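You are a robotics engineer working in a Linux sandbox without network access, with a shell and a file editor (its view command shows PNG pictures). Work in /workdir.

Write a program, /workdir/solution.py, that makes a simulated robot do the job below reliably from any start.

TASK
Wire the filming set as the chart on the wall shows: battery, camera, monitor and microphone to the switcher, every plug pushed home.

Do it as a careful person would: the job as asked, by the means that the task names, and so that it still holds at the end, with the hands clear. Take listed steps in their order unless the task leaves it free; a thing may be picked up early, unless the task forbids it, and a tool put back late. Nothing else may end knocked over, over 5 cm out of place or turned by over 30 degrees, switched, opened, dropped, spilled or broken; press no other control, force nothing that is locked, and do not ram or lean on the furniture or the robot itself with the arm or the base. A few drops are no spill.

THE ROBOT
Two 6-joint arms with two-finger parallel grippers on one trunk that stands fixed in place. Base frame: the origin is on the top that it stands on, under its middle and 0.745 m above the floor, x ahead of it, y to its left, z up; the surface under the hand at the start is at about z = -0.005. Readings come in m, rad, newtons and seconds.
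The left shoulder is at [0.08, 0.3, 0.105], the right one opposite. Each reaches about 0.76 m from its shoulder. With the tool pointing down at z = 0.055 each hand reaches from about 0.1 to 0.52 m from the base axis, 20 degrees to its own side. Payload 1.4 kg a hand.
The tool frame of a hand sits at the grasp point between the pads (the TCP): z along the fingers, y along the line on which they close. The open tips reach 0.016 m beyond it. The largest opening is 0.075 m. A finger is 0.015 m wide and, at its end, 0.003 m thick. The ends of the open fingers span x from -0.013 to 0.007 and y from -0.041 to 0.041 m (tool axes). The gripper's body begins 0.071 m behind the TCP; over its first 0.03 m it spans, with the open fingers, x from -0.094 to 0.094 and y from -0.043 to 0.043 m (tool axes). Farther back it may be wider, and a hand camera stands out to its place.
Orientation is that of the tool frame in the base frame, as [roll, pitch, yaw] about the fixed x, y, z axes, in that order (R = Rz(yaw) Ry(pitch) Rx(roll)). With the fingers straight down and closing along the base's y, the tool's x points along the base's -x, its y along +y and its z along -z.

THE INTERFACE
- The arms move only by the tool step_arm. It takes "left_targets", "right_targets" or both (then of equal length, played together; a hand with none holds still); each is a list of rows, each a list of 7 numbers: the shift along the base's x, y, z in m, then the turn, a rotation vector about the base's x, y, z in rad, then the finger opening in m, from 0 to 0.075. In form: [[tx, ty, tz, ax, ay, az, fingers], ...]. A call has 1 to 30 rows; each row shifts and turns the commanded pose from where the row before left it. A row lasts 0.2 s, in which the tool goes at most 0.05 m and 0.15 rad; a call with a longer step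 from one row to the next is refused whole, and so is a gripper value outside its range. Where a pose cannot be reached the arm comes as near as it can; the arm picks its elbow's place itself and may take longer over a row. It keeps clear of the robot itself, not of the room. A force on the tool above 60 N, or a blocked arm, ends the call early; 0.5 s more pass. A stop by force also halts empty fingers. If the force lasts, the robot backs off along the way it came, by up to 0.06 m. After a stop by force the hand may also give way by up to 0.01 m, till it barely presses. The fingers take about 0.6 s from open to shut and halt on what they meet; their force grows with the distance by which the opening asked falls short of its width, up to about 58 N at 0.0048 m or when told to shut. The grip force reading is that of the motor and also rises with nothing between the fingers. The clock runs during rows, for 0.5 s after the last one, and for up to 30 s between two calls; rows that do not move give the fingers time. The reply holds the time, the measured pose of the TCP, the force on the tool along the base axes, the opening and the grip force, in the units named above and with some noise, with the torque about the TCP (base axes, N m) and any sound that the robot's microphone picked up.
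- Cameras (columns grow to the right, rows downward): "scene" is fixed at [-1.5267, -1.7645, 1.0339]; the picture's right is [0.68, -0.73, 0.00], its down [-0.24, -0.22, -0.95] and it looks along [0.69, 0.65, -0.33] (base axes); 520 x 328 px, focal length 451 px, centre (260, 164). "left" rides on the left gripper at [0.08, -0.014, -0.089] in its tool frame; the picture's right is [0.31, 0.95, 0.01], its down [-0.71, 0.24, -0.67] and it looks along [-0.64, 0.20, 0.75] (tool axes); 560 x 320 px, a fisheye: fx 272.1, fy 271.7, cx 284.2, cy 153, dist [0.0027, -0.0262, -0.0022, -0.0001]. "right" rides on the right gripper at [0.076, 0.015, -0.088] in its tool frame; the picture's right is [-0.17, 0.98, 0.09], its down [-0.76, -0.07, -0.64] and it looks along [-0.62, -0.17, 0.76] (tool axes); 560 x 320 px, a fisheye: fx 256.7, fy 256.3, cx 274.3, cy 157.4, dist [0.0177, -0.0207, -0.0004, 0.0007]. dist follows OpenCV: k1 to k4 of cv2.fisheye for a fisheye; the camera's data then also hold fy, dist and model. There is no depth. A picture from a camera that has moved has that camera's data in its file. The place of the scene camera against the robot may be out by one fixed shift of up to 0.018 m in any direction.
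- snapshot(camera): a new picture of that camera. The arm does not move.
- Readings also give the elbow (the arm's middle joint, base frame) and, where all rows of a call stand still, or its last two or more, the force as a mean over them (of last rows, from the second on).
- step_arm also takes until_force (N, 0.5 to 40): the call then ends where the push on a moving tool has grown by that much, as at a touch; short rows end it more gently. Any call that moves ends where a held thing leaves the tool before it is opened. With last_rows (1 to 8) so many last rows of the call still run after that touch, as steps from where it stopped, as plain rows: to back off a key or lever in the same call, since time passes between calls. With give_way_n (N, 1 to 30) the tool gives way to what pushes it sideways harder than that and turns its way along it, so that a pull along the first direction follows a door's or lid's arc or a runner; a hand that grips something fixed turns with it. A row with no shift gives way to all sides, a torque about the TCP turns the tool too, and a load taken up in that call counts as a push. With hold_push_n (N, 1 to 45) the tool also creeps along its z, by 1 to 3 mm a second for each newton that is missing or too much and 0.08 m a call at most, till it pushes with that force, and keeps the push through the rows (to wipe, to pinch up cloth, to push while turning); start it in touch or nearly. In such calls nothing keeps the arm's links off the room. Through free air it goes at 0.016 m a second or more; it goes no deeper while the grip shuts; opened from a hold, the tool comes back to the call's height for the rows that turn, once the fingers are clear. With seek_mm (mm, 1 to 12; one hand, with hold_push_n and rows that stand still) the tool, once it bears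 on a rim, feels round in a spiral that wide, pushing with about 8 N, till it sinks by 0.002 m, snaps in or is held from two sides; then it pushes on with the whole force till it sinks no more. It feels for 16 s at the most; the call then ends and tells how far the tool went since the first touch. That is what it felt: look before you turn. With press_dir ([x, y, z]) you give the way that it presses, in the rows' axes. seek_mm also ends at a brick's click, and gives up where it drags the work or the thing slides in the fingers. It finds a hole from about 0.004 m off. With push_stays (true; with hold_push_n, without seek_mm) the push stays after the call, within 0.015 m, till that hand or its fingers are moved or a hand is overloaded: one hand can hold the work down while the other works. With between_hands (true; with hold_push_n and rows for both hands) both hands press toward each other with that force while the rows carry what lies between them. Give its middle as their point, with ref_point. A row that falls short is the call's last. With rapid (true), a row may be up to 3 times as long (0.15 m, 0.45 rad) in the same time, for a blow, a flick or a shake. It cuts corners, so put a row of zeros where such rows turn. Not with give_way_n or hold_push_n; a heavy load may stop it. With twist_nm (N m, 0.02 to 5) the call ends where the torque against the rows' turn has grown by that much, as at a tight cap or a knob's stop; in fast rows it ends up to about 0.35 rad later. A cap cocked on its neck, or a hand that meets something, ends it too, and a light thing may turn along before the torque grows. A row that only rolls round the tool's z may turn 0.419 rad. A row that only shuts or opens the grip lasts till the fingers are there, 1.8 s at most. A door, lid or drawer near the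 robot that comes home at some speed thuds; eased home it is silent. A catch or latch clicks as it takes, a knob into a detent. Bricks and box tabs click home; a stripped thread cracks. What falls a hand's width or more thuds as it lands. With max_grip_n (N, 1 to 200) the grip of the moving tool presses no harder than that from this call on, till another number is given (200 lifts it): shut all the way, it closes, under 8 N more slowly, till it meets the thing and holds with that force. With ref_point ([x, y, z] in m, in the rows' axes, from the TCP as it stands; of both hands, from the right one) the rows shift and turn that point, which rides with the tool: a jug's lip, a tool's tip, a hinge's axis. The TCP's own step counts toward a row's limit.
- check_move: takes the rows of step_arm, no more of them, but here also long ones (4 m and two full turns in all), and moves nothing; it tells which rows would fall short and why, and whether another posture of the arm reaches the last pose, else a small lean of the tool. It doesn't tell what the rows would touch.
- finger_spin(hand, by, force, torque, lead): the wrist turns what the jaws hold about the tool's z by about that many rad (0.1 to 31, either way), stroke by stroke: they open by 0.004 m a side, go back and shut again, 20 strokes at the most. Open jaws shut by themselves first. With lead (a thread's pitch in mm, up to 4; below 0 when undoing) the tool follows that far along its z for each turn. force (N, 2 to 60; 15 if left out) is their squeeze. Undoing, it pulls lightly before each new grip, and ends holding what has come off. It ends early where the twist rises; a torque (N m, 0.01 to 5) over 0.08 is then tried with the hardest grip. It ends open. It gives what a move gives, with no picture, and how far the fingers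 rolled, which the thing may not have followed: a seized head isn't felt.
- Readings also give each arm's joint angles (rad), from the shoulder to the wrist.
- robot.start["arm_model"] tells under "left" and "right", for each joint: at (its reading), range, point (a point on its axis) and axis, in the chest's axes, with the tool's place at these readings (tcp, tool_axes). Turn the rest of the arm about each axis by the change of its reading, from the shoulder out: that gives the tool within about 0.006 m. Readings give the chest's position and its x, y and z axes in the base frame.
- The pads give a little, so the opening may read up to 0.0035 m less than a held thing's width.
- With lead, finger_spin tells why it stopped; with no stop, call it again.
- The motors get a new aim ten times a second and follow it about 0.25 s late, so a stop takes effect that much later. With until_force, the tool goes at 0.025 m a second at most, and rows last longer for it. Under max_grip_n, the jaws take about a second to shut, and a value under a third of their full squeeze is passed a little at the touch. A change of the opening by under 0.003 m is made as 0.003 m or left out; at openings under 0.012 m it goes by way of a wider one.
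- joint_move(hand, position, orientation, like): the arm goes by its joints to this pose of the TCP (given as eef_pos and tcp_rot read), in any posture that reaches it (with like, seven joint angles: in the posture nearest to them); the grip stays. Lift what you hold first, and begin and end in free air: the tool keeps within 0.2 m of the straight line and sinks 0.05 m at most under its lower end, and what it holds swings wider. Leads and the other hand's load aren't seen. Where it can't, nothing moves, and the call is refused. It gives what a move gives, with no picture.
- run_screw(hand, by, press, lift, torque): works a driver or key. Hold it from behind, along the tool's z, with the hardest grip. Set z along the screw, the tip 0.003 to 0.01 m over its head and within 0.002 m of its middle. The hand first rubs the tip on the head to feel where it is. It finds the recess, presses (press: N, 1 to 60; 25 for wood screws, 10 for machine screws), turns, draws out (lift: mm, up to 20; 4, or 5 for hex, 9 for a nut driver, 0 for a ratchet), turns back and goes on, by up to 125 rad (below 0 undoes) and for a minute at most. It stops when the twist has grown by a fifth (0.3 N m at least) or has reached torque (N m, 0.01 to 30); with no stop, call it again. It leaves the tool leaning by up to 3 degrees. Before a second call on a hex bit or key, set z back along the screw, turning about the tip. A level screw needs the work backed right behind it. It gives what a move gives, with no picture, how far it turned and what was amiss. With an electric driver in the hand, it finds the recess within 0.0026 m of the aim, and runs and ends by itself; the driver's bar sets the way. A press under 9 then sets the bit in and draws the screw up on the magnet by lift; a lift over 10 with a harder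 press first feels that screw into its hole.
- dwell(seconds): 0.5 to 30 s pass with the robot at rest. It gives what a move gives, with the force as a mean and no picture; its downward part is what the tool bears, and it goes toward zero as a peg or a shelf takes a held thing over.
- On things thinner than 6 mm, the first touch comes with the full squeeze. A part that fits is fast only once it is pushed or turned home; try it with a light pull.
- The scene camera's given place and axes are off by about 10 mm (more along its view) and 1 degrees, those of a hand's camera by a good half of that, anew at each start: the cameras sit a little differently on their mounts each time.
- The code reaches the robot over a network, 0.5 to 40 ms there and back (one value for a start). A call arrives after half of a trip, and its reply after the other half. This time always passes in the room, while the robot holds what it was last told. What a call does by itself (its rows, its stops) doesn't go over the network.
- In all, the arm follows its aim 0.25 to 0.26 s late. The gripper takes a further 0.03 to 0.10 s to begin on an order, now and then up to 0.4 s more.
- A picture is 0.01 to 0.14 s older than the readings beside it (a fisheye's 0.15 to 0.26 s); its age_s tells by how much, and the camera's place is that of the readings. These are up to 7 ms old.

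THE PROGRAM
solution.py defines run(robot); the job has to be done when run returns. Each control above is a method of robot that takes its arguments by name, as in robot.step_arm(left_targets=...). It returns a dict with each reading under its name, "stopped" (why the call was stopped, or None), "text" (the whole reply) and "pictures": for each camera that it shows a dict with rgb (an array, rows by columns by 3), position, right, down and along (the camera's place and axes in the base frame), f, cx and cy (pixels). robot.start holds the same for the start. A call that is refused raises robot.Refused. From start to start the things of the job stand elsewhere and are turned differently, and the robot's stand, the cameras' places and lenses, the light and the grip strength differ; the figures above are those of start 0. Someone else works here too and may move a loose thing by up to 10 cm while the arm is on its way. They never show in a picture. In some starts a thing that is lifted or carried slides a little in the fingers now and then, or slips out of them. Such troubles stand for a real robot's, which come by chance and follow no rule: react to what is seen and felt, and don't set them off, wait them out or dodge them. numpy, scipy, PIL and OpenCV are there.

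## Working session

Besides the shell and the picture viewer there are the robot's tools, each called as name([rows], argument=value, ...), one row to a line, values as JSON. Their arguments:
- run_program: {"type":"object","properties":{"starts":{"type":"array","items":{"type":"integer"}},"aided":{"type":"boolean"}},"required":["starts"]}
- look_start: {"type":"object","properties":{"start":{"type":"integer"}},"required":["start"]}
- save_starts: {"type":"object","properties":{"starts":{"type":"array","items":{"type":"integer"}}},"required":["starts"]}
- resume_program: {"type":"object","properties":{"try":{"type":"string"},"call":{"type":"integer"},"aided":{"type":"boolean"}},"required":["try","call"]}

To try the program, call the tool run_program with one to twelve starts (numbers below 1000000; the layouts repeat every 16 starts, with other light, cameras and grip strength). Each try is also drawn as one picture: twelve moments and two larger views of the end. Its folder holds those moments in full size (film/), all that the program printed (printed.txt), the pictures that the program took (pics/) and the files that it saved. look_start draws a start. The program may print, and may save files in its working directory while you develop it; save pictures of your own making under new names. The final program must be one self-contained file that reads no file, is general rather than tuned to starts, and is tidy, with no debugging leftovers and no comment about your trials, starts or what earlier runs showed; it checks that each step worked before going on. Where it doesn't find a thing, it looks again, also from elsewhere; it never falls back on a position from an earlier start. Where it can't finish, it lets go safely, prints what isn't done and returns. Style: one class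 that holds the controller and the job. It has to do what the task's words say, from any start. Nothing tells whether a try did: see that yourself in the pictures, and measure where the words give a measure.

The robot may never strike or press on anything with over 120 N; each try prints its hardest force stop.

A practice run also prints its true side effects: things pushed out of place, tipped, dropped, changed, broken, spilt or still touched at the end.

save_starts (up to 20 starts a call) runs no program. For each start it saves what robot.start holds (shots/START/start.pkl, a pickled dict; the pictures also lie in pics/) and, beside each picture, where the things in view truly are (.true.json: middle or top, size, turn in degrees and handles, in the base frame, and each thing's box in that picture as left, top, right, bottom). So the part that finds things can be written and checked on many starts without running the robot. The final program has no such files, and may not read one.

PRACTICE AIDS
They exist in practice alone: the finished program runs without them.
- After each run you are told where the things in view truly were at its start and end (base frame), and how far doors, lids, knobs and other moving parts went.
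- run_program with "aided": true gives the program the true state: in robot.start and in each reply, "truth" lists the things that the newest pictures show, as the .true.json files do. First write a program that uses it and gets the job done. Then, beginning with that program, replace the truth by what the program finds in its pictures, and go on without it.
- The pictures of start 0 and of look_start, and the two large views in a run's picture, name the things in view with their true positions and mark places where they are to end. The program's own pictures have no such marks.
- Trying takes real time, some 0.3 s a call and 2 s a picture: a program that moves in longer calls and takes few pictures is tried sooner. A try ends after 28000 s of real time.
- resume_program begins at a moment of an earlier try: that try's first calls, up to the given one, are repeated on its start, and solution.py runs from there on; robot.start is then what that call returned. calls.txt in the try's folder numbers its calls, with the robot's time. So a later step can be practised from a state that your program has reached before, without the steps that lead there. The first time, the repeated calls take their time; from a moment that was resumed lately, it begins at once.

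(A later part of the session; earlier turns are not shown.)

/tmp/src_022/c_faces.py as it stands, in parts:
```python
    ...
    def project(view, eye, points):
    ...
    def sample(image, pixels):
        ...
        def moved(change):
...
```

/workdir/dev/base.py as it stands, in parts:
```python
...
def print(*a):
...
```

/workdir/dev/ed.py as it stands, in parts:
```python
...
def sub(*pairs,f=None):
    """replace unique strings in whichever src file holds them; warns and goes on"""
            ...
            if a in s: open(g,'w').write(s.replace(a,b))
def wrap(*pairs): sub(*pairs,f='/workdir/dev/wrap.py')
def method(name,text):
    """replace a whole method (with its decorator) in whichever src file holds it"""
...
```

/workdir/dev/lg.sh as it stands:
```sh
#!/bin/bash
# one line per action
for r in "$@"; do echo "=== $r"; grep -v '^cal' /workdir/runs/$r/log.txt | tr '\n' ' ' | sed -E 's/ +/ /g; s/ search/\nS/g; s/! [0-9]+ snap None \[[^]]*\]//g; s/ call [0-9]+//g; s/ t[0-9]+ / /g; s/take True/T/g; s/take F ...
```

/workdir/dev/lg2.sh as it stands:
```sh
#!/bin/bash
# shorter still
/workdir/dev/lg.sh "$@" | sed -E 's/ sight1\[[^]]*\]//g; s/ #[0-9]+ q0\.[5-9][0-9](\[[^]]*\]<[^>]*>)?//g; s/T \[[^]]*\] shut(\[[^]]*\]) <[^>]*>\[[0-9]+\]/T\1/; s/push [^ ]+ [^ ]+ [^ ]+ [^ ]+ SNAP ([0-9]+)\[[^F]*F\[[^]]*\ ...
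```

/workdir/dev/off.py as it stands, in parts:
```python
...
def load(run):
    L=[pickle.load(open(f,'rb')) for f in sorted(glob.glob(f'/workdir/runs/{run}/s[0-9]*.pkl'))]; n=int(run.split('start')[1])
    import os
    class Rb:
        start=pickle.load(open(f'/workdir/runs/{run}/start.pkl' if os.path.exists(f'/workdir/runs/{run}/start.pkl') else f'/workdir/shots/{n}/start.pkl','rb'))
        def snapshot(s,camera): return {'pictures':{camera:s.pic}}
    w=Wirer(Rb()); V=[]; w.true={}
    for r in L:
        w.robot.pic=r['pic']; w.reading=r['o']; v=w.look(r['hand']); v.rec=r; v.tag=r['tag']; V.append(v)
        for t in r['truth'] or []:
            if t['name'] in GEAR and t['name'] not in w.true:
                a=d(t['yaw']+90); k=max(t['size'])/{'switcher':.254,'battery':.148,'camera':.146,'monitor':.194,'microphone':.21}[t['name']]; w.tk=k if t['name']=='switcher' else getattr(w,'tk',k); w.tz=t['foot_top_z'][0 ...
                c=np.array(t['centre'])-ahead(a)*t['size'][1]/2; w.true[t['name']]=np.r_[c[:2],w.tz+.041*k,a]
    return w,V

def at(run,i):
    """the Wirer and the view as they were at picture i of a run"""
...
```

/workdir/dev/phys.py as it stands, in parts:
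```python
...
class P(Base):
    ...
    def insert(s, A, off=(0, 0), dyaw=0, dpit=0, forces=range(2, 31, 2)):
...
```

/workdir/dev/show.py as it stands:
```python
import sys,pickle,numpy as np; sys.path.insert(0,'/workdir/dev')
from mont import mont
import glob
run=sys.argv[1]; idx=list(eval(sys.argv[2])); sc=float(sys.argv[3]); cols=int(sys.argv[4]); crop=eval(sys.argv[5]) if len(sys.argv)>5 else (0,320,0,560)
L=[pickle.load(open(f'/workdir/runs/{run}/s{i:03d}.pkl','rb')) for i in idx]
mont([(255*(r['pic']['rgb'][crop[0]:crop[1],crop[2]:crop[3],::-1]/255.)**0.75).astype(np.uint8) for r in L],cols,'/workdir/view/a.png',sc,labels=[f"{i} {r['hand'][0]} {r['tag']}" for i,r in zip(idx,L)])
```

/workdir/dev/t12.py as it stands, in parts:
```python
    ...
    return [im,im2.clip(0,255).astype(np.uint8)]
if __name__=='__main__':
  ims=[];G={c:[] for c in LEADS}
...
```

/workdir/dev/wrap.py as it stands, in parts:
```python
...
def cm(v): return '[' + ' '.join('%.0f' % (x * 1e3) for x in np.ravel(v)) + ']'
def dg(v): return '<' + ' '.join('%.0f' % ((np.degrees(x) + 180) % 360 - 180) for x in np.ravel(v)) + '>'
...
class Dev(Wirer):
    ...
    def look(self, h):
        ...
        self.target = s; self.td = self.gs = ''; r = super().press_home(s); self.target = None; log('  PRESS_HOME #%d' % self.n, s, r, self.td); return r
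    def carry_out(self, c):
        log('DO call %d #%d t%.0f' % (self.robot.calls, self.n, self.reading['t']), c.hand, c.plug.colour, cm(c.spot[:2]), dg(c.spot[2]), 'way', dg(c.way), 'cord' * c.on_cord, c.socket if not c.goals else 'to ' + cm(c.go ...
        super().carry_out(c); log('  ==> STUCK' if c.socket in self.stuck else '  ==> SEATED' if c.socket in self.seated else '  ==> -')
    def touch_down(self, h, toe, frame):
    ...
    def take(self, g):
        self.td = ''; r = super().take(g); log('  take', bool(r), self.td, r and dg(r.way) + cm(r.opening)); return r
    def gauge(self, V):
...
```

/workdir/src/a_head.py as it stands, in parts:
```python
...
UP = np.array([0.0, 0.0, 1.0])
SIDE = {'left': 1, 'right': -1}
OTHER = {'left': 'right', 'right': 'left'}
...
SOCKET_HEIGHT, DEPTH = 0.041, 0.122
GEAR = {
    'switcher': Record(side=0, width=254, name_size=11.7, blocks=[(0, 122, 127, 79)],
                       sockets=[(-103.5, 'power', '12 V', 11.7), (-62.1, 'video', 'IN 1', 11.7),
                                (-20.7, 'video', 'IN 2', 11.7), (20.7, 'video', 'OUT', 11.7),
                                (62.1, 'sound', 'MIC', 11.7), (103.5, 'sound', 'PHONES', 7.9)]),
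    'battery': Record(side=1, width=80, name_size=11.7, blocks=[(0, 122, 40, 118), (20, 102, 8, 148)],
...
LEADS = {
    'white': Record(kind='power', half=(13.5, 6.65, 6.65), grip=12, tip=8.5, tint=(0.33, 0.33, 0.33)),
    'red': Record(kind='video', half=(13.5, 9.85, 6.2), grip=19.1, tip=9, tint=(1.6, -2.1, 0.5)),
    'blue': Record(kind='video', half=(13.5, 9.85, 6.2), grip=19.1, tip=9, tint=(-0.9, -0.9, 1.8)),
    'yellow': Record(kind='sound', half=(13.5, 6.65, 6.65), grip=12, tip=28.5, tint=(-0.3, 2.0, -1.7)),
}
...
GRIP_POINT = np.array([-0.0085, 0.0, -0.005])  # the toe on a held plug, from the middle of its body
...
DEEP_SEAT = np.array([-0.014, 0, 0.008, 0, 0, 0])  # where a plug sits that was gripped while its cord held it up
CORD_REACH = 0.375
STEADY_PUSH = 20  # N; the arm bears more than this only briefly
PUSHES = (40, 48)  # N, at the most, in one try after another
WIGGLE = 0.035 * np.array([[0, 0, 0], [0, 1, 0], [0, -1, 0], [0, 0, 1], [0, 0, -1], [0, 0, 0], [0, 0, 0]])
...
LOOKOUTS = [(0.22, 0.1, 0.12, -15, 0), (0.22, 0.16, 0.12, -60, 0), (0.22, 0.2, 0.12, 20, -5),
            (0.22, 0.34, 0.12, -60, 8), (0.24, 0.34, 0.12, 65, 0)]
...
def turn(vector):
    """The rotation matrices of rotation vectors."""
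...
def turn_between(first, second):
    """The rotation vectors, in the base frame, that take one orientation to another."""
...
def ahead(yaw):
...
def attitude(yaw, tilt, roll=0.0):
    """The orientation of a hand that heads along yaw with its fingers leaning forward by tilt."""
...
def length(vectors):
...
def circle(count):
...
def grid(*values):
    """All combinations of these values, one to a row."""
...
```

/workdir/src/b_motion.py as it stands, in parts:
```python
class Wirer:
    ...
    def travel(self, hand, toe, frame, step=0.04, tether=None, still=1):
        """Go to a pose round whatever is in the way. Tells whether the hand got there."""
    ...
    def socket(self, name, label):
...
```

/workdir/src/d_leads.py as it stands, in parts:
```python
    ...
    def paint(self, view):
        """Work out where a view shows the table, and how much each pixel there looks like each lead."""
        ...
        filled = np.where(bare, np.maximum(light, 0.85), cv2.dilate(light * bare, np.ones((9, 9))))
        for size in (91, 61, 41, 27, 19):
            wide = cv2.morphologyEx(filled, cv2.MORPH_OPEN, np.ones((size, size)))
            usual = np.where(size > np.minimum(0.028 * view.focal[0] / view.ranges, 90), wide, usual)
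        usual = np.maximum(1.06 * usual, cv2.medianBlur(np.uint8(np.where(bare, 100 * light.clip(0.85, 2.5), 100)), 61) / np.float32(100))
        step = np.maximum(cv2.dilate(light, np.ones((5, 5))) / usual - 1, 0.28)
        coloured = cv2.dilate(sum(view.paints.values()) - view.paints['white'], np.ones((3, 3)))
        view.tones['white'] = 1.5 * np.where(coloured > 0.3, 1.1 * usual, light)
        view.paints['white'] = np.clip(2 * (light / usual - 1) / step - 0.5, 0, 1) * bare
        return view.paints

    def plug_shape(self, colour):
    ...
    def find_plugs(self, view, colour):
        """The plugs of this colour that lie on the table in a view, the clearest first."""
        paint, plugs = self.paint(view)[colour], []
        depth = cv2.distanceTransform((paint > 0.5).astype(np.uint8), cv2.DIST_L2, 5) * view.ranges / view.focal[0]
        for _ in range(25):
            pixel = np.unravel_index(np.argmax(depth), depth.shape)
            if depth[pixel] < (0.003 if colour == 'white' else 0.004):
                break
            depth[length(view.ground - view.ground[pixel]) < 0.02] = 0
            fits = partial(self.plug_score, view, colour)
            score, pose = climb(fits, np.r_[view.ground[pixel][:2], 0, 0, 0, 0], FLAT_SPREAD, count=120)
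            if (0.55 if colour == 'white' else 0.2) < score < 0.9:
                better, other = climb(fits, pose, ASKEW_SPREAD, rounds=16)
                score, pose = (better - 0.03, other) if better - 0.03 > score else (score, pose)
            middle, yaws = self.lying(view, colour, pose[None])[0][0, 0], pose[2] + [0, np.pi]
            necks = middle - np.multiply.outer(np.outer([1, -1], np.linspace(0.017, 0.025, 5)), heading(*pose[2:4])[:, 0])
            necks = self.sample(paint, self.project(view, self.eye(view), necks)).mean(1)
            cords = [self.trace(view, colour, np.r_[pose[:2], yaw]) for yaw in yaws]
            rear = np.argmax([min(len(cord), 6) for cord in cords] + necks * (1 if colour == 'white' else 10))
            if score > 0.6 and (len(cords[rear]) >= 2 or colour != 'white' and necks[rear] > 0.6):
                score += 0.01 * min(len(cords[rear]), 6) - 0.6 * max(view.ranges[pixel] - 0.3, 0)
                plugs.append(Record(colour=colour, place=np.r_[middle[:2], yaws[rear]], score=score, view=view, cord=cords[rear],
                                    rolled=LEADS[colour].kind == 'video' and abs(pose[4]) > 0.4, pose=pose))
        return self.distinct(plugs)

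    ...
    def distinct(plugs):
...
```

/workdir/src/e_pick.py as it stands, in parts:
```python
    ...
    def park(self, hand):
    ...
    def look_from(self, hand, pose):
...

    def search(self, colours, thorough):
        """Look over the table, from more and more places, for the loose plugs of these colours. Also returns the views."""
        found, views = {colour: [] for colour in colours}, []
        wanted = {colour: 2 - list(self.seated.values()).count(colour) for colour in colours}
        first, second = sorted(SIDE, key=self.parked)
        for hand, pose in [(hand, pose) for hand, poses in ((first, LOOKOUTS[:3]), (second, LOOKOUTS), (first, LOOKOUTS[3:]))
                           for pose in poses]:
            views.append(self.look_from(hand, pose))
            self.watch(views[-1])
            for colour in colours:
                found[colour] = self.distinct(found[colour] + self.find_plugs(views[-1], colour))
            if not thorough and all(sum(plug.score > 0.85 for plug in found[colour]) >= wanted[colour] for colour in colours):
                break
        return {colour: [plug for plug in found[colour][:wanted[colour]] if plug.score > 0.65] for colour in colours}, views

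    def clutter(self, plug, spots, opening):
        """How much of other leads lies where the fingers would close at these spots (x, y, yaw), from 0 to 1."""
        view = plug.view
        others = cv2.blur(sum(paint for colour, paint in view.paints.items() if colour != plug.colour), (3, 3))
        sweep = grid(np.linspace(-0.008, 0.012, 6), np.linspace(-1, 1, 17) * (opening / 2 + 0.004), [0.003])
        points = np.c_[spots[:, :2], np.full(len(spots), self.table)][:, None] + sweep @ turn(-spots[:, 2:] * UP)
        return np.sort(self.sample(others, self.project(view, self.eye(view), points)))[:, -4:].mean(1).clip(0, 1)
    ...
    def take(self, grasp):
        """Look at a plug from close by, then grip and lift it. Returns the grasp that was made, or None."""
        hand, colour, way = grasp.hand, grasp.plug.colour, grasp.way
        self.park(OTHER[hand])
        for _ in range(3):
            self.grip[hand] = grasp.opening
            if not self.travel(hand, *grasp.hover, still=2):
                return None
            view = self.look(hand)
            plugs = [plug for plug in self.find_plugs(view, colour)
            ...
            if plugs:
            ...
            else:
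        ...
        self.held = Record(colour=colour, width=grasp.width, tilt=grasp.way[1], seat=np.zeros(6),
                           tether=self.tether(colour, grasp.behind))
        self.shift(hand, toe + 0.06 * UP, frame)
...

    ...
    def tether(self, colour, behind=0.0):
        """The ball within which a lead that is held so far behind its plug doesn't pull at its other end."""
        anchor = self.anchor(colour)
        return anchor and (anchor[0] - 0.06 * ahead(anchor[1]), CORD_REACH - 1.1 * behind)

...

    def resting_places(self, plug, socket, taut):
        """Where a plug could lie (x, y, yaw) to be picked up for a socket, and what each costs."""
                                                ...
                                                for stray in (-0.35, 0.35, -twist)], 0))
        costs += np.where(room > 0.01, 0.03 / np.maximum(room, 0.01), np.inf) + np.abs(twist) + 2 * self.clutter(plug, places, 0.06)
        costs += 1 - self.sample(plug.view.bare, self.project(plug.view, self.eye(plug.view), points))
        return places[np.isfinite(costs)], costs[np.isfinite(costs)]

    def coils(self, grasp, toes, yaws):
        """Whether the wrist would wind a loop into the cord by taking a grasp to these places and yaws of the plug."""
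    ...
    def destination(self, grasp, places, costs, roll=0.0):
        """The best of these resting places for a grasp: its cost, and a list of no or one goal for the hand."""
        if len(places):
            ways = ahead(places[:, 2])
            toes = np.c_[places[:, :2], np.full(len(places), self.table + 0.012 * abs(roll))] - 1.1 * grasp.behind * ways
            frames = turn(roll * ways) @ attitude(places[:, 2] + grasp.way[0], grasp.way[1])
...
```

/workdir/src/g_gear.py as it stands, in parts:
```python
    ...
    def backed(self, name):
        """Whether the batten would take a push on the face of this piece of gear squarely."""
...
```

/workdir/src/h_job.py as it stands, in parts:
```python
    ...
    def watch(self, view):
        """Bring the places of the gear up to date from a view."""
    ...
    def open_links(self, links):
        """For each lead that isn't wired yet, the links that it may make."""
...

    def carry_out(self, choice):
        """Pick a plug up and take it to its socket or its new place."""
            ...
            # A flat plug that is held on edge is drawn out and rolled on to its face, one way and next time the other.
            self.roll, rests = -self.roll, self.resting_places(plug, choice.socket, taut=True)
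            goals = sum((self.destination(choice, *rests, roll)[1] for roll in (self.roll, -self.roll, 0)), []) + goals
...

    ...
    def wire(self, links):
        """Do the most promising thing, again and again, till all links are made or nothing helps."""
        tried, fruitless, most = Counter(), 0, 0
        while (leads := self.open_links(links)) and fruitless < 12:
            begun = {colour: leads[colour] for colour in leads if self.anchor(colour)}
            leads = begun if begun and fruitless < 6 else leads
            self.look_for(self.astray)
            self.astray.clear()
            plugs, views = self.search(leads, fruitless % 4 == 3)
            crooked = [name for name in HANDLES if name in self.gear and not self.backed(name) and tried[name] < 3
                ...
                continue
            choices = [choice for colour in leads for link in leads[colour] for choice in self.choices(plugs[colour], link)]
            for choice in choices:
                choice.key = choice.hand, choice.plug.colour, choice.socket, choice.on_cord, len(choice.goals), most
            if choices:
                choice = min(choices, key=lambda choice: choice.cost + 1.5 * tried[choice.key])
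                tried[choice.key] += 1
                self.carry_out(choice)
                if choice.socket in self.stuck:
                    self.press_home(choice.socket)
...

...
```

```bash
cd /workdir && cat > /tmp/e1.py <<'E'
import sys; sys.path.insert(0,'/workdir/dev')
from ed import *
method('trace', '''
    def ridge(self, view, colour, points, yaws):
        """How clearly a cord shows behind these points, running along these yaws, and how far it would be hidden there."""
        eye, paints = self.eye(view), self.paint(view)
        line = points * [1, 1, 0] + (self.table + 0.004) * UP - np.linspace(0.006, 0.018, 5)[:, None, None] * ahead(yaws)
        flank = np.cross(line - eye[0], ahead(yaws))
        flank *= 0.007 / length(flank)[..., None]
        middle, *flanks = (self.sample(paints[colour], self.project(view, eye, line + side * flank)) for side in (0, 1, -1))
        hidden = self.sample(view.covered, self.project(view, eye, line)) - middle
        return (middle - np.maximum(*flanks)).mean(0), hidden.mean(0)

    def trace(self, views, colour, place):
        """Follow the cord from a plug for as long as it shows: x, y, the yaw back to the plug, and the way from it."""
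        point, yaw = np.r_[place[:2], 0] - 0.02 * ahead(place[2]), place[2]
        cord, bends, blind = [], np.radians(np.arange(-88, 89, 4)), 0
        for behind in np.arange(0.03, 0.415, 0.01):
            seen, hidden = np.max([self.ridge(view, colour, point, yaw + bends) for view in views], 0)
            best = np.argmax(np.convolve(seen, [0.1, 0.25, 0.3, 0.25, 0.1], 'same') - 0.2 * np.abs(bends) - 0.3 * (np.abs(bends) > 0.7))
            blind = 0 if seen[best] > 0.45 else blind + 1
            if seen[best] + hidden[best] < 0.3 or blind > 3:
                break
            yaw += bends[best]
            point = point - 0.01 * ahead(yaw)
            cord += [[*point[:2], yaw, behind]] * (not blind)
        return np.reshape(cord, (-1, 4))

    def find_end(self, views, colour):
        """A stand-in for a plug that doesn't show: the end of its cord, away from its socket. A list of one or none."""
        anchor, ends = self.anchor(colour), []
        for view in views:
            points = np.repeat(view.ground[self.paint(view)[colour] > 0.8][::15][:2500], 12, 0)
            yaws = np.arange(len(points)) * np.pi / 12
            for seed in np.argsort(-self.ridge(view, colour, points, yaws)[0])[:1] if len(points) else []:
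                for yaw in yaws[seed] + [0, np.pi]:
                    for x, y, back, _ in self.trace(views, colour, np.r_[points[seed, :2], yaw])[-1:]:
                        place = np.r_[[x, y] - 0.02 * ahead(back)[:2], back + np.pi, 0]
                        cord = self.trace(views, colour, place)
                        score = 0.01 * min(len(cord), 15) + (length(place[:2] - anchor[0][:2]) if anchor else 0)
                        ends += [Record(colour=colour, place=place, score=score, view=view, cord=cord, rolled=False, seen=False)] * (len(cord) > 9)
        return self.distinct(ends)[:1]

    def find_spots(self, view, colour, spot):
        """Where a close view shows the cord at, before and behind a spot that was seen from afar."""
        aside, twist = grid(np.arange(-0.04, 0.0405, 0.0005), np.radians(np.arange(-40, 41, 4))).T
        yaws, spots = spot[2] + twist, []
        for along in np.arange(max(-0.02, 0.04 - spot[3]), 0.025, 0.01):
            points = np.r_[spot[:2], 0] - along * ahead(spot[2]) + np.outer(aside, ahead(spot[2] + np.pi / 2))
            seen = np.mean([self.ridge(view, colour, points + lead * ahead(yaws), yaws)[0] for lead in (0.006, 0.018)], 0)
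            best = np.argmax(cv2.blur(seen.reshape(-1, 21), (5, 9)).ravel() - 5 * np.abs(aside))
            spots += [[*points[best, :2], yaws[best], spot[3] + along]] * int(seen[best] > 0.6)
        return np.reshape(spots, (-1, 4))
''')
sub('''        view.paints['white'] = np.clip(2 * (light / usual - 1) / step - 0.5, 0, 1) * bare
''','''        view.paints['white'] = np.clip(2 * (light / usual - 1) / step - 0.5, 0, 1) * bare
        view.covered = np.maximum(1 - view.bare, sum(view.paints.values()))
''',
"cords = [self.trace(view, colour, np.r_[pose[:2], yaw]) for yaw in yaws]","cords = [self.trace([view], colour, np.r_[pose[:2], yaw]) for yaw in yaws]",
'''place=np.r_[middle[:2], yaws[rear]], score=score, view=view, cord=cords[rear],
                                    rolled=LEADS[colour].kind == 'video' and abs(pose[4]) > 0.4, pose=pose))''',
'''place=np.r_[middle[:2], yaws[rear], 0], score=score, view=view, cord=cords[rear],
                                    rolled=LEADS[colour].kind == 'video' and abs(pose[4]) > 0.4, seen=True, pose=pose))''')
method('search','''
    def search(self, colours, thorough):
        """Look over the table, from more and more places, for the loose plugs of these colours. Also returns the views."""
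        found, plugs, views = {colour: [] for colour in colours}, {}, []
        wanted = {colour: 2 - list(self.seated.values()).count(colour) for colour in colours}
        first, second = sorted(SIDE, key=self.parked)
        for hand, pose in [(hand, pose) for hand, poses in ((first, LOOKOUTS[:3]), (second, LOOKOUTS), (first, LOOKOUTS[3:]))
                           for pose in poses]:
            views.append(self.look_from(hand, pose))
            self.watch(views[-1])
            for colour in colours:
                found[colour] = self.distinct(found[colour] + self.find_plugs(views[-1], colour))
                for plug in found[colour]:
                    plug.cord = self.trace(views, colour, plug.place)
                # Glints on other things pass for white plugs, but have no cord.
                plugs[colour] = [plug for plug in found[colour]
                                 if plug.score > 0.65 and (colour != 'white' or len(plug.cord) > 7)][:wanted[colour]]
            if not thorough and all(sum(plug.score > 0.85 for plug in plugs[colour]) == wanted[colour] for colour in colours):
                break
        return {colour: plugs[colour] or self.find_end(views, colour) for colour in colours}, views
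''')
method('clutter','''
    def clutter(self, views, colour, spots, opening):
        """How much of other leads lies where the fingers would close at these spots (x, y, yaw), from 0 to 1."""
        sweep = grid(np.linspace(-0.009, 0.012, 7), np.linspace(-1, 1, 17) * (opening / 2 + 0.004), [0.003, 0.008])
        points = np.c_[spots[:, :2], np.full(len(spots), self.table)][:, None] + sweep @ turn(-spots[:, 2:] * UP)
        covered, seen = 0, 1.0
        for view in views:
            others = cv2.blur(sum(self.paint(view).values()) - view.paints[colour], (3, 3))
            pixels, weights = self.project(view, self.eye(view), points), length(points - self.eye(view)[0]) ** -3
            covered, seen = covered + weights * self.sample(others, pixels), seen + weights * self.sample(view.bare, pixels).clip(0)
        return np.sort(covered / seen)[:, -8:].mean(1).clip(0, 1)
''')
method('grasps','''
    def grasps(self, views, plug, hand, ways, spots, margin=0.005):
        """The grasps that a hand can make in these ways (turn, tilt) at these spots on a plug or its cord; the best first."""
        found = []
        for spot in spots:
            yaws, tilts, on_cord = spot[2] + ways[:, 0], ways[:, 1], bool(spot[3])
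            toes = np.r_[spot[:2], self.table] - 0.003 * ahead(spot[2]) + (GRIP_POINT[0] + 0.003) * ahead(yaws)
            frames, width = attitude(yaws, tilts), 0.005 if on_cord else self.width(plug.colour)
            hovers = toes + 0.055 * UP - 0.03 * tilts[:, None] * ahead(yaws), attitude(yaws, 0.6 * tilts)
            for slack in (0.018, 0.009):
                opening = width + slack
                room = np.minimum(self.room(hand, toes, frames, opening), self.room(hand, *hovers, opening))
                if room.max() > margin:
                    clutter = self.clutter(views, plug.colour, np.c_[toes[:, :2], yaws], opening)
                    costs = (20 * np.maximum(clutter - 0.25, 0) + 0.004 / np.maximum(room, 1e-4) + 0.004 / slack
                             + 0.05 * np.abs(np.sin(ways[:, 0])) / slack + on_cord + 10 * spot[3])
                    found += [Record(plug=plug, hand=hand, way=ways[i], toe=toes[i], frame=frames[i], opening=opening, width=width,
                                     hover=(hovers[0][i], hovers[1][i]), on_cord=on_cord, spot=spot, clutter=clutter[i], cost=costs[i])
                              for i in np.flatnonzero(room > margin)]
        return sorted(found, key=lambda grasp: grasp.cost)

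    def hover(self, grasp):
        """Look at a planned grasp from close by, and follow the lead if it has moved. Returns the grasp to make, or None."""
        hand, plug, ways = grasp.hand, grasp.plug, grasp.way + grid([0, -0.15, 0.15, -0.3, 0.3], [0])
        for _ in range(3):
            self.grip[hand] = grasp.opening
            if not self.travel(hand, *grasp.hover, still=2):
                return None
            view = self.look(hand)
            if grasp.on_cord:
                spots = self.find_spots(view, plug.colour, grasp.spot)
            else:
                plug = min(self.find_plugs(view, plug.colour), key=lambda other: length((other.place - grasp.spot)[:2]), default=None)
                spots = [plug.place] if plug and length((plug.place - grasp.spot)[:2]) < 0.12 else []
            options = [option for option in self.grasps([view], plug, hand, ways, spots, 0.001)
                       if option.clutter < max(0.5, 1.5 * grasp.clutter)]
            if not options:
                return None
            planned, grasp = grasp, min(options, key=lambda option: option.cost + 20 * length(option.toe - grasp.toe))
            if length(grasp.toe - planned.toe) < 0.015 and length(turn_between(grasp.frame, planned.frame)) < 0.3:
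                break
        return grasp
''')
s=open('/workdir/src/e_pick.py').read()
a=s.index('        """Look at a plug from close by, then grip'); b=s.index('        self.grip[hand] = grasp.opening\n        if not (self.settle')
s=s[:a]+'''        """Grip a plug or its cord and lift it. Returns the grasp that was made, or None."""
        hand, colour = grasp.hand, grasp.plug.colour
        self.park(OTHER[hand])
        if not (grasp := self.hover(grasp)):
            return None
'''+s[b:]
s=s.rstrip('\n')+'''

    def haul(self, grasp):
        """A goal for a grasp that draws its plug towards the open lane or out from under other cords; as for destination."""
        off, count = LANE - grasp.plug.place[0], 48
        steps = np.c_[np.multiply.outer([0.06, 0.1, 0.15], circle(count // 3)).reshape(-1, 2), np.zeros(count)]
        toes, wanted = grasp.toe + steps, max(off, 0.1) if off > 0.03 else min(off, -0.09)
        good = self.room(grasp.hand, toes, grasp.frame, 0.04) > 0.012
        if tether := self.tether(grasp.plug.colour, grasp.spot[3]):
            good &= length(toes - tether[0]) < max(tether[1] * grasp.plug.seen, length(grasp.toe - tether[0]))
        costs = np.where(good, np.abs(steps - [wanted, 0, 0]) @ [20, 5, 0], np.inf) + max(0, 4 - 40 * abs(off))
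        best = np.argmin(costs)
        return costs[best], [(toes[best], grasp.frame, steps[best] / length(steps[best]))] * int(good[best])
'''
open('/workdir/src/e_pick.py','w').write(s)
sub("tether=self.tether(colour, grasp.behind))","tether=self.tether(colour, grasp.spot[3]))",
"CORD_REACH - 1.1 * behind)","CORD_REACH - behind)",
"def resting_places(self, plug, socket, taut):","def resting_places(self, views, plug, socket, taut):",
'''        costs += np.where(room > 0.01, 0.03 / np.maximum(room, 0.01), np.inf) + np.abs(twist) + 2 * self.clutter(plug, places, 0.06)
        costs += 1 - self.sample(plug.view.bare, self.project(plug.view, self.eye(plug.view), points))
''','''        costs += np.where(room > 0.01, 0.03 / np.maximum(room, 0.01), np.inf) + np.abs(twist) + 1
        costs += 4 * self.clutter(views, plug.colour, places, 0.06)
        costs -= np.max([self.sample(view.bare, self.project(view, self.eye(view), points)) for view in views], 0)
''',
"        if len(places):\n            ways","        if len(places) and grasp.plug.seen and grasp.spot[3] < 0.21:\n            ways",
" - 1.1 * grasp.behind * ways"," - grasp.spot[3] * ways",
"score=score, view=view, cord=cords","score=score, cord=cords",
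"score=score, view=view, cord=cord,","score=score, cord=cord,",
"CORD_REACH = 0.375\n","CORD_REACH = 0.375\nLANE = 0.23  # how far ahead the leads lie best: clear of both the robot and the gear\n")
method('choices','''
    def moves(self, views, plug, socket):
        """What could be done with a loose plug: grasps that lead to its socket, to a better place, or out into the open."""
        moves, hauls, ways = [], [], grid([0, np.pi], [0.05, 0.55])
        rests, places = self.resting_places(views, plug, socket, plug.rolled), [plug.place] * plug.seen
        for hand in SIDE:
            for tilt in self.tilts(hand, socket, plug.colour)[:1]:
                for grasp in self.grasps(views, plug, hand, grid([0, -0.15, 0.15], [tilt]), places)[:1]:
                    grasp.kind, grasp.goals, grasp.way = 'plug', [], grasp.way * [0, 1]
                    grasp.cost += 4 * self.coils(grasp, self.socket(*socket), self.gear[socket[0]][3]) + 3 * plug.rolled
                    moves.append(grasp)
            grasps = self.grasps(views, plug, hand, ways, [*places, *plug.cord[1::2]])
            for grasp in {(*grasp.way, np.ceil(grasp.spot[3] / 0.1)): grasp for grasp in grasps[::-1]}.values():
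                for kind, found, (cost, goals) in (('lay', moves, self.destination(grasp, *rests)), ('haul', hauls, self.haul(grasp))):
                    found += [Record(**vars(grasp) | dict(kind=kind, goals=goals, cost=grasp.cost + cost + 1.5))] * len(goals)
        for haul in hauls:
            haul.cost += 6 * any(move.cost < 10 for move in moves) - 5 * haul.spot[3]
        return moves + hauls

    def choices(self, views, plugs, link):
        """The moves for a lead's loose plugs, each with its socket and all that it costs."""
        sockets, choices = sorted(link, key=lambda socket: self.socket(*socket)[1]), []
        lefts = [plug.place[1] + 0.15 * np.sin(plug.place[2]) for plug in plugs]
        for plug, left in zip(plugs, lefts):
            # The left end goes to the left socket, so that the stiff cord is never doubled back.
            end = int(left > (np.mean(lefts) if len(plugs) > 1 else np.vstack([plug.place, plug.cord])[-1, 1]))
            end = 1 - end if sockets[end] in self.seated else end
            socket, plug.side = sockets[end], 2 * end - 1
            cost = 2 * length(self.socket(*socket)[:2] - plug.place[:2]) + 2 * (not self.backed(socket[0]))
            if not self.anchor(plug.colour):
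                # Leads near the gear go first, before others are looped over them; and their outer ends first.
                before = np.mean([(self.batten[:2] - other.place[:2]) @ ahead(self.batten[3])[:2] for other in plugs])
                cost += 50 * (min(before, 0.42) - DEPTH) + 5 * (socket != link[0])
            for move in self.moves(views, plug, socket):
                move.socket, move.cost = socket, move.cost + cost
                choices.append(move)
        return choices
''')
sub("def carry_out(self, choice):","def carry_out(self, choice, views):",
"self.resting_places(plug, choice.socket, taut=True)","self.resting_places(views, plug, choice.socket, taut=True)",
'''            choices = [choice for colour in leads for link in leads[colour] for choice in self.choices(plugs[colour], link)]
            for choice in choices:
                choice.key = choice.hand, choice.plug.colour, choice.socket, choice.on_cord, len(choice.goals), most
            if choices:
                choice = min(choices, key=lambda choice: choice.cost + 1.5 * tried[choice.key])
                tried[choice.key] += 1
                self.carry_out(choice)
''','''            choices = [choice for colour in leads for link in leads[colour] for choice in self.choices(views, plugs[colour], link)]
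            for choice in choices:
                key = most, choice.plug.colour, choice.socket, choice.kind, choice.on_cord, choice.hand
                choice.keys = key[:4], key
            if choices:
                choice = min(choices, key=lambda choice: choice.cost + 1.25 * sum(tried[key] for key in choice.keys))
                tried.update(choice.keys)
                self.carry_out(choice, views)
''',
"fruitless < 12:","fruitless < 18:","fruitless < 6 else","fruitless < 9 else",
"tried, fruitless, most = Counter(), 0, 0","tried, fruitless, most, choices = Counter(), 0, 0, True",
"self.search(leads, fruitless % 4 == 3)","self.search(leads, thorough=fruitless % 4 == 3 or not choices)")
wrap("def carry_out(self, c):","def carry_out(self, c, V):","super().carry_out(c);","super().carry_out(c, V);",
"'cord' * c.on_cord, c.socket if not c.goals else 'to '","'cord%.0f' % (c.spot[3] * 100) * c.on_cord + '?' * (not c.plug.seen), c.socket if not c.goals else c.kind + ' '",
"r and dg(r.way) + cm(r.opening)); return r","r and dg(r.way) + cm(r.opening) + ' CL%.2f' % r.clutter * int(r.clutter > .25)); return r")
E
python /tmp/e1.py; cat > dev/t30.py <<'E'
"""t30.py RUN first last [colour] : choices at a search made of these pictures"""
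import sys; sys.path.insert(0,'/workdir/dev')
from off import *
links=[((n,GEAR[n].sockets[0][2]),('switcher',l)) for n,l in dict(battery='12 V',camera='IN 2',monitor='OUT',microphone='MIC').items()]
def replay(run,a,b,col=None,n=4):
    w,_=at(run,b); V=[at(run,i)[1] for i in range(a,b+1)]; it=iter(V); leads=w.open_links(links); leads={c:leads[c] for c in leads if (c==col if col else w.anchor(c))} or leads
    blank=at(run,a)[1]; blank.rgb=blank.rgb*0
    w.look_from=lambda h,p: next(it,blank); t=time.time(); P,U=w.search(leads,False); U=[u for u in U if u is not blank]; t1=time.time()
    print(run,a,b,' '.join('%s%s%.2f/%d%s'%(p.colour[0],np.round(p.place[:3]*[1e3,1e3,57.3]).astype(int),p.score,len(p.cord),'?'*(not p.seen)) for p in sum(P.values(),[])))
    C=[c for k in leads for l in leads[k] for c in w.choices(U,P[k],l)]
    for c in list({(c.plug.colour,c.kind,c.socket,c.on_cord):c for c in sorted(C,key=lambda c:-c.cost)}.values()).__class__(sorted({(c.plug.colour,c.kind,c.socket,c.on_cord):c for c in sorted(C,key=lambda c:-c.cost)}.values(),key=lambda c:c.cost))[:n]:
        print('  ',c.plug.colour,c.kind,c.socket[0][:3],c.hand,np.round(c.spot*[1e3,1e3,57.3,100]).astype(int),np.round(np.degrees(c.way)).astype(int),*[np.round(g[0][:2]*1e3).astype(int) for g in c.goals],'cl%.2f c%.1f'%(c.clutter,c.cost))
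    print('   time %.0f %.0f'%(t1-t,time.time()-t1)); return w,P,U,C
if __name__=='__main__':
    for x in eval(sys.argv[1]): replay(*x)
E
OMP_NUM_THREADS=1 python dev/t30.py "[('027_start6',74,83),('027_start6',27,31,None,8),('027_start5',44,44),('027_start12',74,83),('027_start12',87,96),('027_start12',98,107),('027_start9',101,102),('027_start9',103,112)]"
```

```text
027_start6 74 83 w[428 170  65]0.89/39 w[ 343 -261  252]0.69/39
   white haul bat left [ 388 -119   97   30] [180  32] [ 238 -117] cl0.16 c9.2
   white lay swi right [ 354 -223  256    4] [180  32] [ 225 -149] cl0.17 c14.5
   white haul swi right [ 354 -223  256    4] [180  32] [ 254 -225] cl0.17 c18.7
   white lay swi right [ 343 -261  252    0] [180   3] [ 200 -180] cl0.84 c24.6
   time 7 1
027_start6 27 31 w[ 341 -257 -118]0.99/8 w[428 164  74]0.87/9 r[250 -88 -99]1.03/39 r[229 329 114]1.02/39 b[352 342 776]1.00/39 b[ 378  -89 -471]0.98/39 y[146 250 125]0.96/39 y[ 154 -187  -96]0.91/39
   blue plug cam left [352 342 776   0] [ 0 43] cl0.00 c5.0
   blue lay cam left [352 342 776   0] [ 0 32] [290 440] cl0.00 c7.7
   blue haul mon left [ 383  128 -435   22] [ 0 32] [231 137] cl0.00 c8.7
   blue lay cam left [332 307 784   4] [ 0 32] [280 401] cl0.00 c9.1
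   blue plug swi left [352 342 776   0] [ 0 37] cl0.00 c10.4
   white haul swi right [ 341 -257 -118    0] [180  32] [ 240 -259] cl0.00 c10.9
   red plug mon left [250 -88 -99   0] [ 0 37] cl0.00 c11.2
   white haul swi right [ 359 -221 -114    4] [180  32] [ 258 -224] cl0.00 c12.5
   time 10 7
027_start5 44 44 r[244 262  68]1.00/26
   red lay swi left [233 224  84   4] [180   3] [247 124] cl0.00 c6.2
   red haul swi left [233 224  84   4] [180   3] [162 156] cl0.00 c13.8
   red plug swi left [244 262  68   0] [ 0 37] cl0.99 c15.6
   red lay swi left [244 262  68   0] [180   3] [230 160] cl0.98 c19.2
   time 0 0
027_start12 74 83 w[288 185  46]1.00/38
   white plug bat left [288 185  46   0] [ 0 43] cl0.00 c7.1
   white lay bat left [288 185  46   0] [ 0 32] [350 140] cl0.00 c10.0
   white lay bat left [258 159  38   4] [ 0 32] [314 122] cl0.00 c11.4
   white haul bat left [288 185  46   0] [ 0 32] [182 179] cl0.00 c16.5
   time 7 1
027_start12 87 96 w[ 343 -184 8579]0.48/38?
   white haul bat right [ 292 -112 8607    9] [ 0 32] [179  -1] cl0.00 c4.9
   time 9 1
027_start12 98 107 w[ 339 -197 1363]0.49/38?
   white haul bat left [ 284 -106 1399   11] [ 0 32] [172   6] cl0.00 c5.0
   time 9 1
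027_start9 101 102 y[ 145 -353  281]1.00/10
   time 1 0
027_start9 103 112 y[ 147 -348  -80]0.96/1
   time 1 0
```

```bash
cd /workdir && OMP_NUM_THREADS=1 python dev/t15.py "[('027_start9',i,'yellow') for i in (103,104,105,107,109,111)]"
```

```text
(no output)
```

View /workdir/view/a.png

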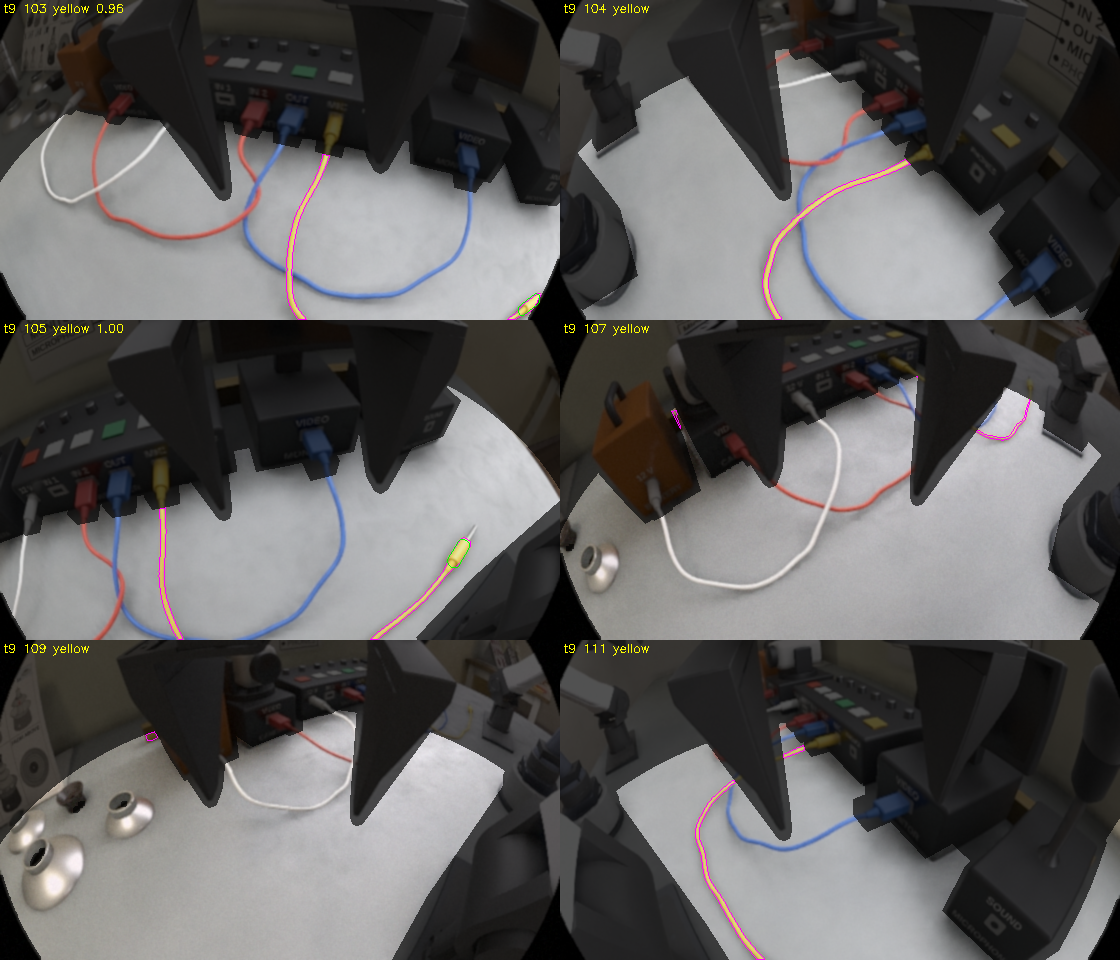

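```bash
cd /workdir && cat > /tmp/e2.py <<'E'
import sys; sys.path.insert(0,'/workdir/dev')
from ed import *
sub("moves, hauls, ways = [], [], grid","moves, ways = [], grid",
'''                for kind, found, (cost, goals) in (('lay', moves, self.destination(grasp, *rests)), ('haul', hauls, self.haul(grasp))):
                    found += [Record(**vars(grasp) | dict(kind=kind, goals=goals, cost=grasp.cost + cost + 1.5))] * len(goals)
        for haul in hauls:
            haul.cost += 6 * any(move.cost < 10 for move in moves) - 5 * haul.spot[3]
        return moves + hauls
''','''                for kind, (cost, goals) in (('lay', self.destination(grasp, *rests)), ('haul', self.haul(grasp))):
                    moves += [Record(**vars(grasp) | dict(kind=kind, goals=goals, cost=grasp.cost + cost + 1.5))] * len(goals)
        return moves
''',
'''            cost = 2 * length(self.socket(*socket)[:2] - plug.place[:2]) + 2 * (not self.backed(socket[0]))
            if not self.anchor(plug.colour):
                # Leads near the gear go first, before others are looped over them; and their outer ends first.
                before = np.mean([(self.batten[:2] - other.place[:2]) @ ahead(self.batten[3])[:2] for other in plugs])
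                cost += 50 * (min(before, 0.42) - DEPTH) + 5 * (socket != link[0])
            for move in self.moves(views, plug, socket):
                move.socket, move.cost = socket, move.cost + cost
                choices.append(move)
        return choices
''','''            cost = 2 * length(self.socket(*socket)[:2] - plug.place[:2]) + 2 * (not self.backed(socket[0]))
            for move in self.moves(views, plug, socket):
                move.socket, move.cost = socket, move.cost + cost + 5 * (socket != link[0] and link[0] not in self.seated)
                choices.append(move)
        handy = any(choice.kind != 'haul' and choice.cost < 10 for choice in choices)
        for choice in choices:
            choice.cost += 6 * (handy and choice.kind == 'haul')
            if not self.anchor(choice.plug.colour):
                # Leads near the gear go first, before others are looped over them.
                before = np.mean([(self.batten[:2] - plug.place[:2]) @ ahead(self.batten[3])[:2] for plug in plugs])
                choice.cost += 50 * (min(before, 0.42) - DEPTH)
        return choices
''',
"+ max(0, 4 - 40 * abs(off))","+ max(0, 4 - 40 * abs(off)) - 5 * grasp.spot[3]")
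E
python /tmp/e2.py; sed -i 's/w.search(leads,False)/w.search(leads,b-a>8)/' dev/t30.py
grep -h -m2 search runs/027_start{9,12,3}/log.txt | cut -c1-12; grep -h search runs/027_start9/log.txt | cut -c1-12 | head -12 | tr -d '\n'; echo
OMP_NUM_THREADS=1 python dev/t30.py "[('027_start6',27,31,None,5),('027_start9',103,112),('027_start9',81,85),('027_start12',29,31,None,6)]"; dev/lg2.sh 027_start3 | cut -c1-330 | head -12
```

```text
 search #25 
 search #32 
 search #23 
 search #29 
 search #28 
 search #33 
 search #25  search #32  search #36  search #40  search #49  search #56  search #60  search #69  search #73  search #77  search #86  search #89 
027_start6 27 31 w[ 341 -257 -118]0.99/8 w[428 164  74]0.87/9 r[250 -88 -99]1.03/39 r[229 329 114]1.02/39 b[352 342 776]1.00/39 b[ 378  -89 -471]0.98/39 y[146 250 125]0.96/39 y[ 154 -187  -96]0.91/39
   blue plug cam left [352 342 776   0] [ 0 43] cl0.00 c5.0
   blue lay cam left [352 342 776   0] [ 0 32] [290 440] cl0.00 c7.7
   blue lay cam left [332 307 784   4] [ 0 32] [280 401] cl0.00 c9.1
   blue plug swi left [352 342 776   0] [ 0 37] cl0.00 c10.4
   white haul swi right [ 341 -257 -118    0] [180  32] [ 240 -259] cl0.00 c10.9
   time 10 7
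027_start9 103 112 y[ 145 -352  280]1.00/31
   yellow lay mic left [ 137 -212  272   14] [ 0 32] [ 175 -211] cl0.19 c7.7
   yellow haul mic left [ 137 -212  272   14] [ 0 32] [ 237 -204] cl0.19 c10.6
   time 4 1
027_start9 81 85 y[152  51  67]1.01/39 y[ 146 -373 -101]0.99/39
   yellow lay mic right [ 146 -373 -101    0] [0 3] [ 200 -400] cl0.02 c15.4
   yellow plug swi right [152  51  67   0] [ 0 37] cl0.00 c16.6
   yellow lay mic right [ 164 -236  -81   14] [180   3] [ 166 -216] cl0.06 c17.7
   yellow lay swi left [152  51  67   0] [180  32] [230 140] cl0.00 c18.8
   time 2 2
027_start12 29 31 w[ 410 -299  -88]0.92/8 w[316 126  92]0.88/23 r[265 272 477]0.93/21 r[ 327 -156  -91]0.88/13 b[ 390 -136  -62]0.99/11 b[353 274 454]0.90/17 y[ 231 -318  275]1.01/39 y[201 124 469]0.98/39
   blue plug mon right [ 390 -136  -62    0] [ 0 37] cl0.23 c4.0
   blue lay mon right [ 390 -136  -62    0] [ 0 32] [ 350 -320] cl0.23 c6.8
   blue lay mon right [374 -99 -66   4] [180   3] [ 329 -286] cl0.20 c8.0
   blue plug swi right [ 390 -136  -62    0] [ 0 37] cl0.23 c9.2
   red lay mon right [ 327 -156  -91    0] [0 3] [ 320 -380] cl0.03 c10.7
   white plug swi right [ 410 -299  -88    0] [ 0 37] cl0.00 c11.3
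   time 3 5
=== 027_start3

S #28 DO STAND battery [-176 382]<-18> [-136 316]<0> shut[11.1] ~ battery [400 395 -13] [446 350 5]
S #33 right blue [389 -184] <-76> <0 37> monitor c3.7 T[20.2] ! 121 stopped in row 5 right hand: the arm was blocked hand on something outside; the comman [push, push, press, press] push [-2.2 -0.3 -2.1]<-1 -1> 24[2.5 4.9 6.3][-1.1 1.1 2.6]<-1 -4>F[-2 1 0] after [-13.2 1.1 5.7] true [-10.1 0.6 1.9]<-1 -1> sight0[0.0 0.0 0.0] -
S #43 right blue [396 -192] <-22> <0 37> monitor c3.1 T[19.0] SNAP24 SEATED
S #47 b[352 229]<91>0.91 left blue [352 229] <91> <-180 32> to [170 100]<118> c3.2 T[18.9] - ~ switcher [435 45 6] [408 26 20]
S #49 b[173 96]<157>0.89 right blue [173 96] <157> <0 37> OUT c0.7 T[19.6] sight0[0.0 0.0 0.0] - NO TRAVEL #51 left [161 381 220] [197 293 146] <-23 -35 119 93 28 -83> at [161 381 220] look_at NO TRAVEL #52 left [182 442 146] [172 542 146] <77 5 90 98 -26 119> at [182 442 146] look_at NO TRAVEL #52 left [182 442 146] [209 173 14
S #55 b[178 94]<124>0.93 right blue [178 94] <124> <0 37> OUT c2.7 F -
S #66 b[182 102]<133>0.98 DO STAND microphone [-177 -387]<3> [-141 -364]<0> shut[33.2] ~ microphone [464 -351 8] [496 -330 5]
S #77 b[181 101]<132>0.99 right blue [181 101] <132> <0 32> to [170 80]<120> c4.6 T[22.4] -
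S #79 b[165 83]<108>R0.93 right blue [184 51] <132> <0 32> cord to [187 103]<115> c6.1 T[3.1] -
S #81 b[188 135]<74>R0.95 left blue [188 101] <106> <-180 3> cord to [186 106]<115> c6.1 T[2.6] -
```

```bash
cd /workdir && sed -i 's/grasp.spot\[3\] < 0.21/grasp.spot[3] < 0.105/; s/np.ceil(grasp.spot\[3\] \/ 0.1)/np.ceil(grasp.spot[3] \/ 0.105)/' src/e_pick.py && OMP_NUM_THREADS=1 python dev/show.py 027_start3 "[28,29,33,46,47,48]" 1 3; python - <<'E'
import pickle
r=pickle.load(open('/workdir/runs/027_start3/s028.pkl','rb'))
for t in r['truth']:
    if t['name'] in('switcher',) or 'blue' in t['name']: print({k:v for k,v in t.items() if k!='box'})
E
```

```text
{'name': 'blue lead', 'centre': [0.377, 0.032, -0.006], 'corners': [[0.36, 0.228, -0.002], [0.393, -0.165, -0.002], [0.393, -0.165, -0.002], [0.36, 0.228, -0.002]], 'top_z': -0.002}
{'name': 'blue plug', 'centre': [0.359, 0.251, -0.002], 'size': [0.02, 0.012, 0.05], 'yaw': 3.0, 'tilt': 90, 'foot_top_z': [-0.008, 0.004]}
{'name': 'blue plug', 'centre': [0.396, -0.188, -0.002], 'size': [0.02, 0.012, 0.05], 'yaw': -173.0, 'tilt': 90, 'foot_top_z': [-0.008, 0.004]}
```

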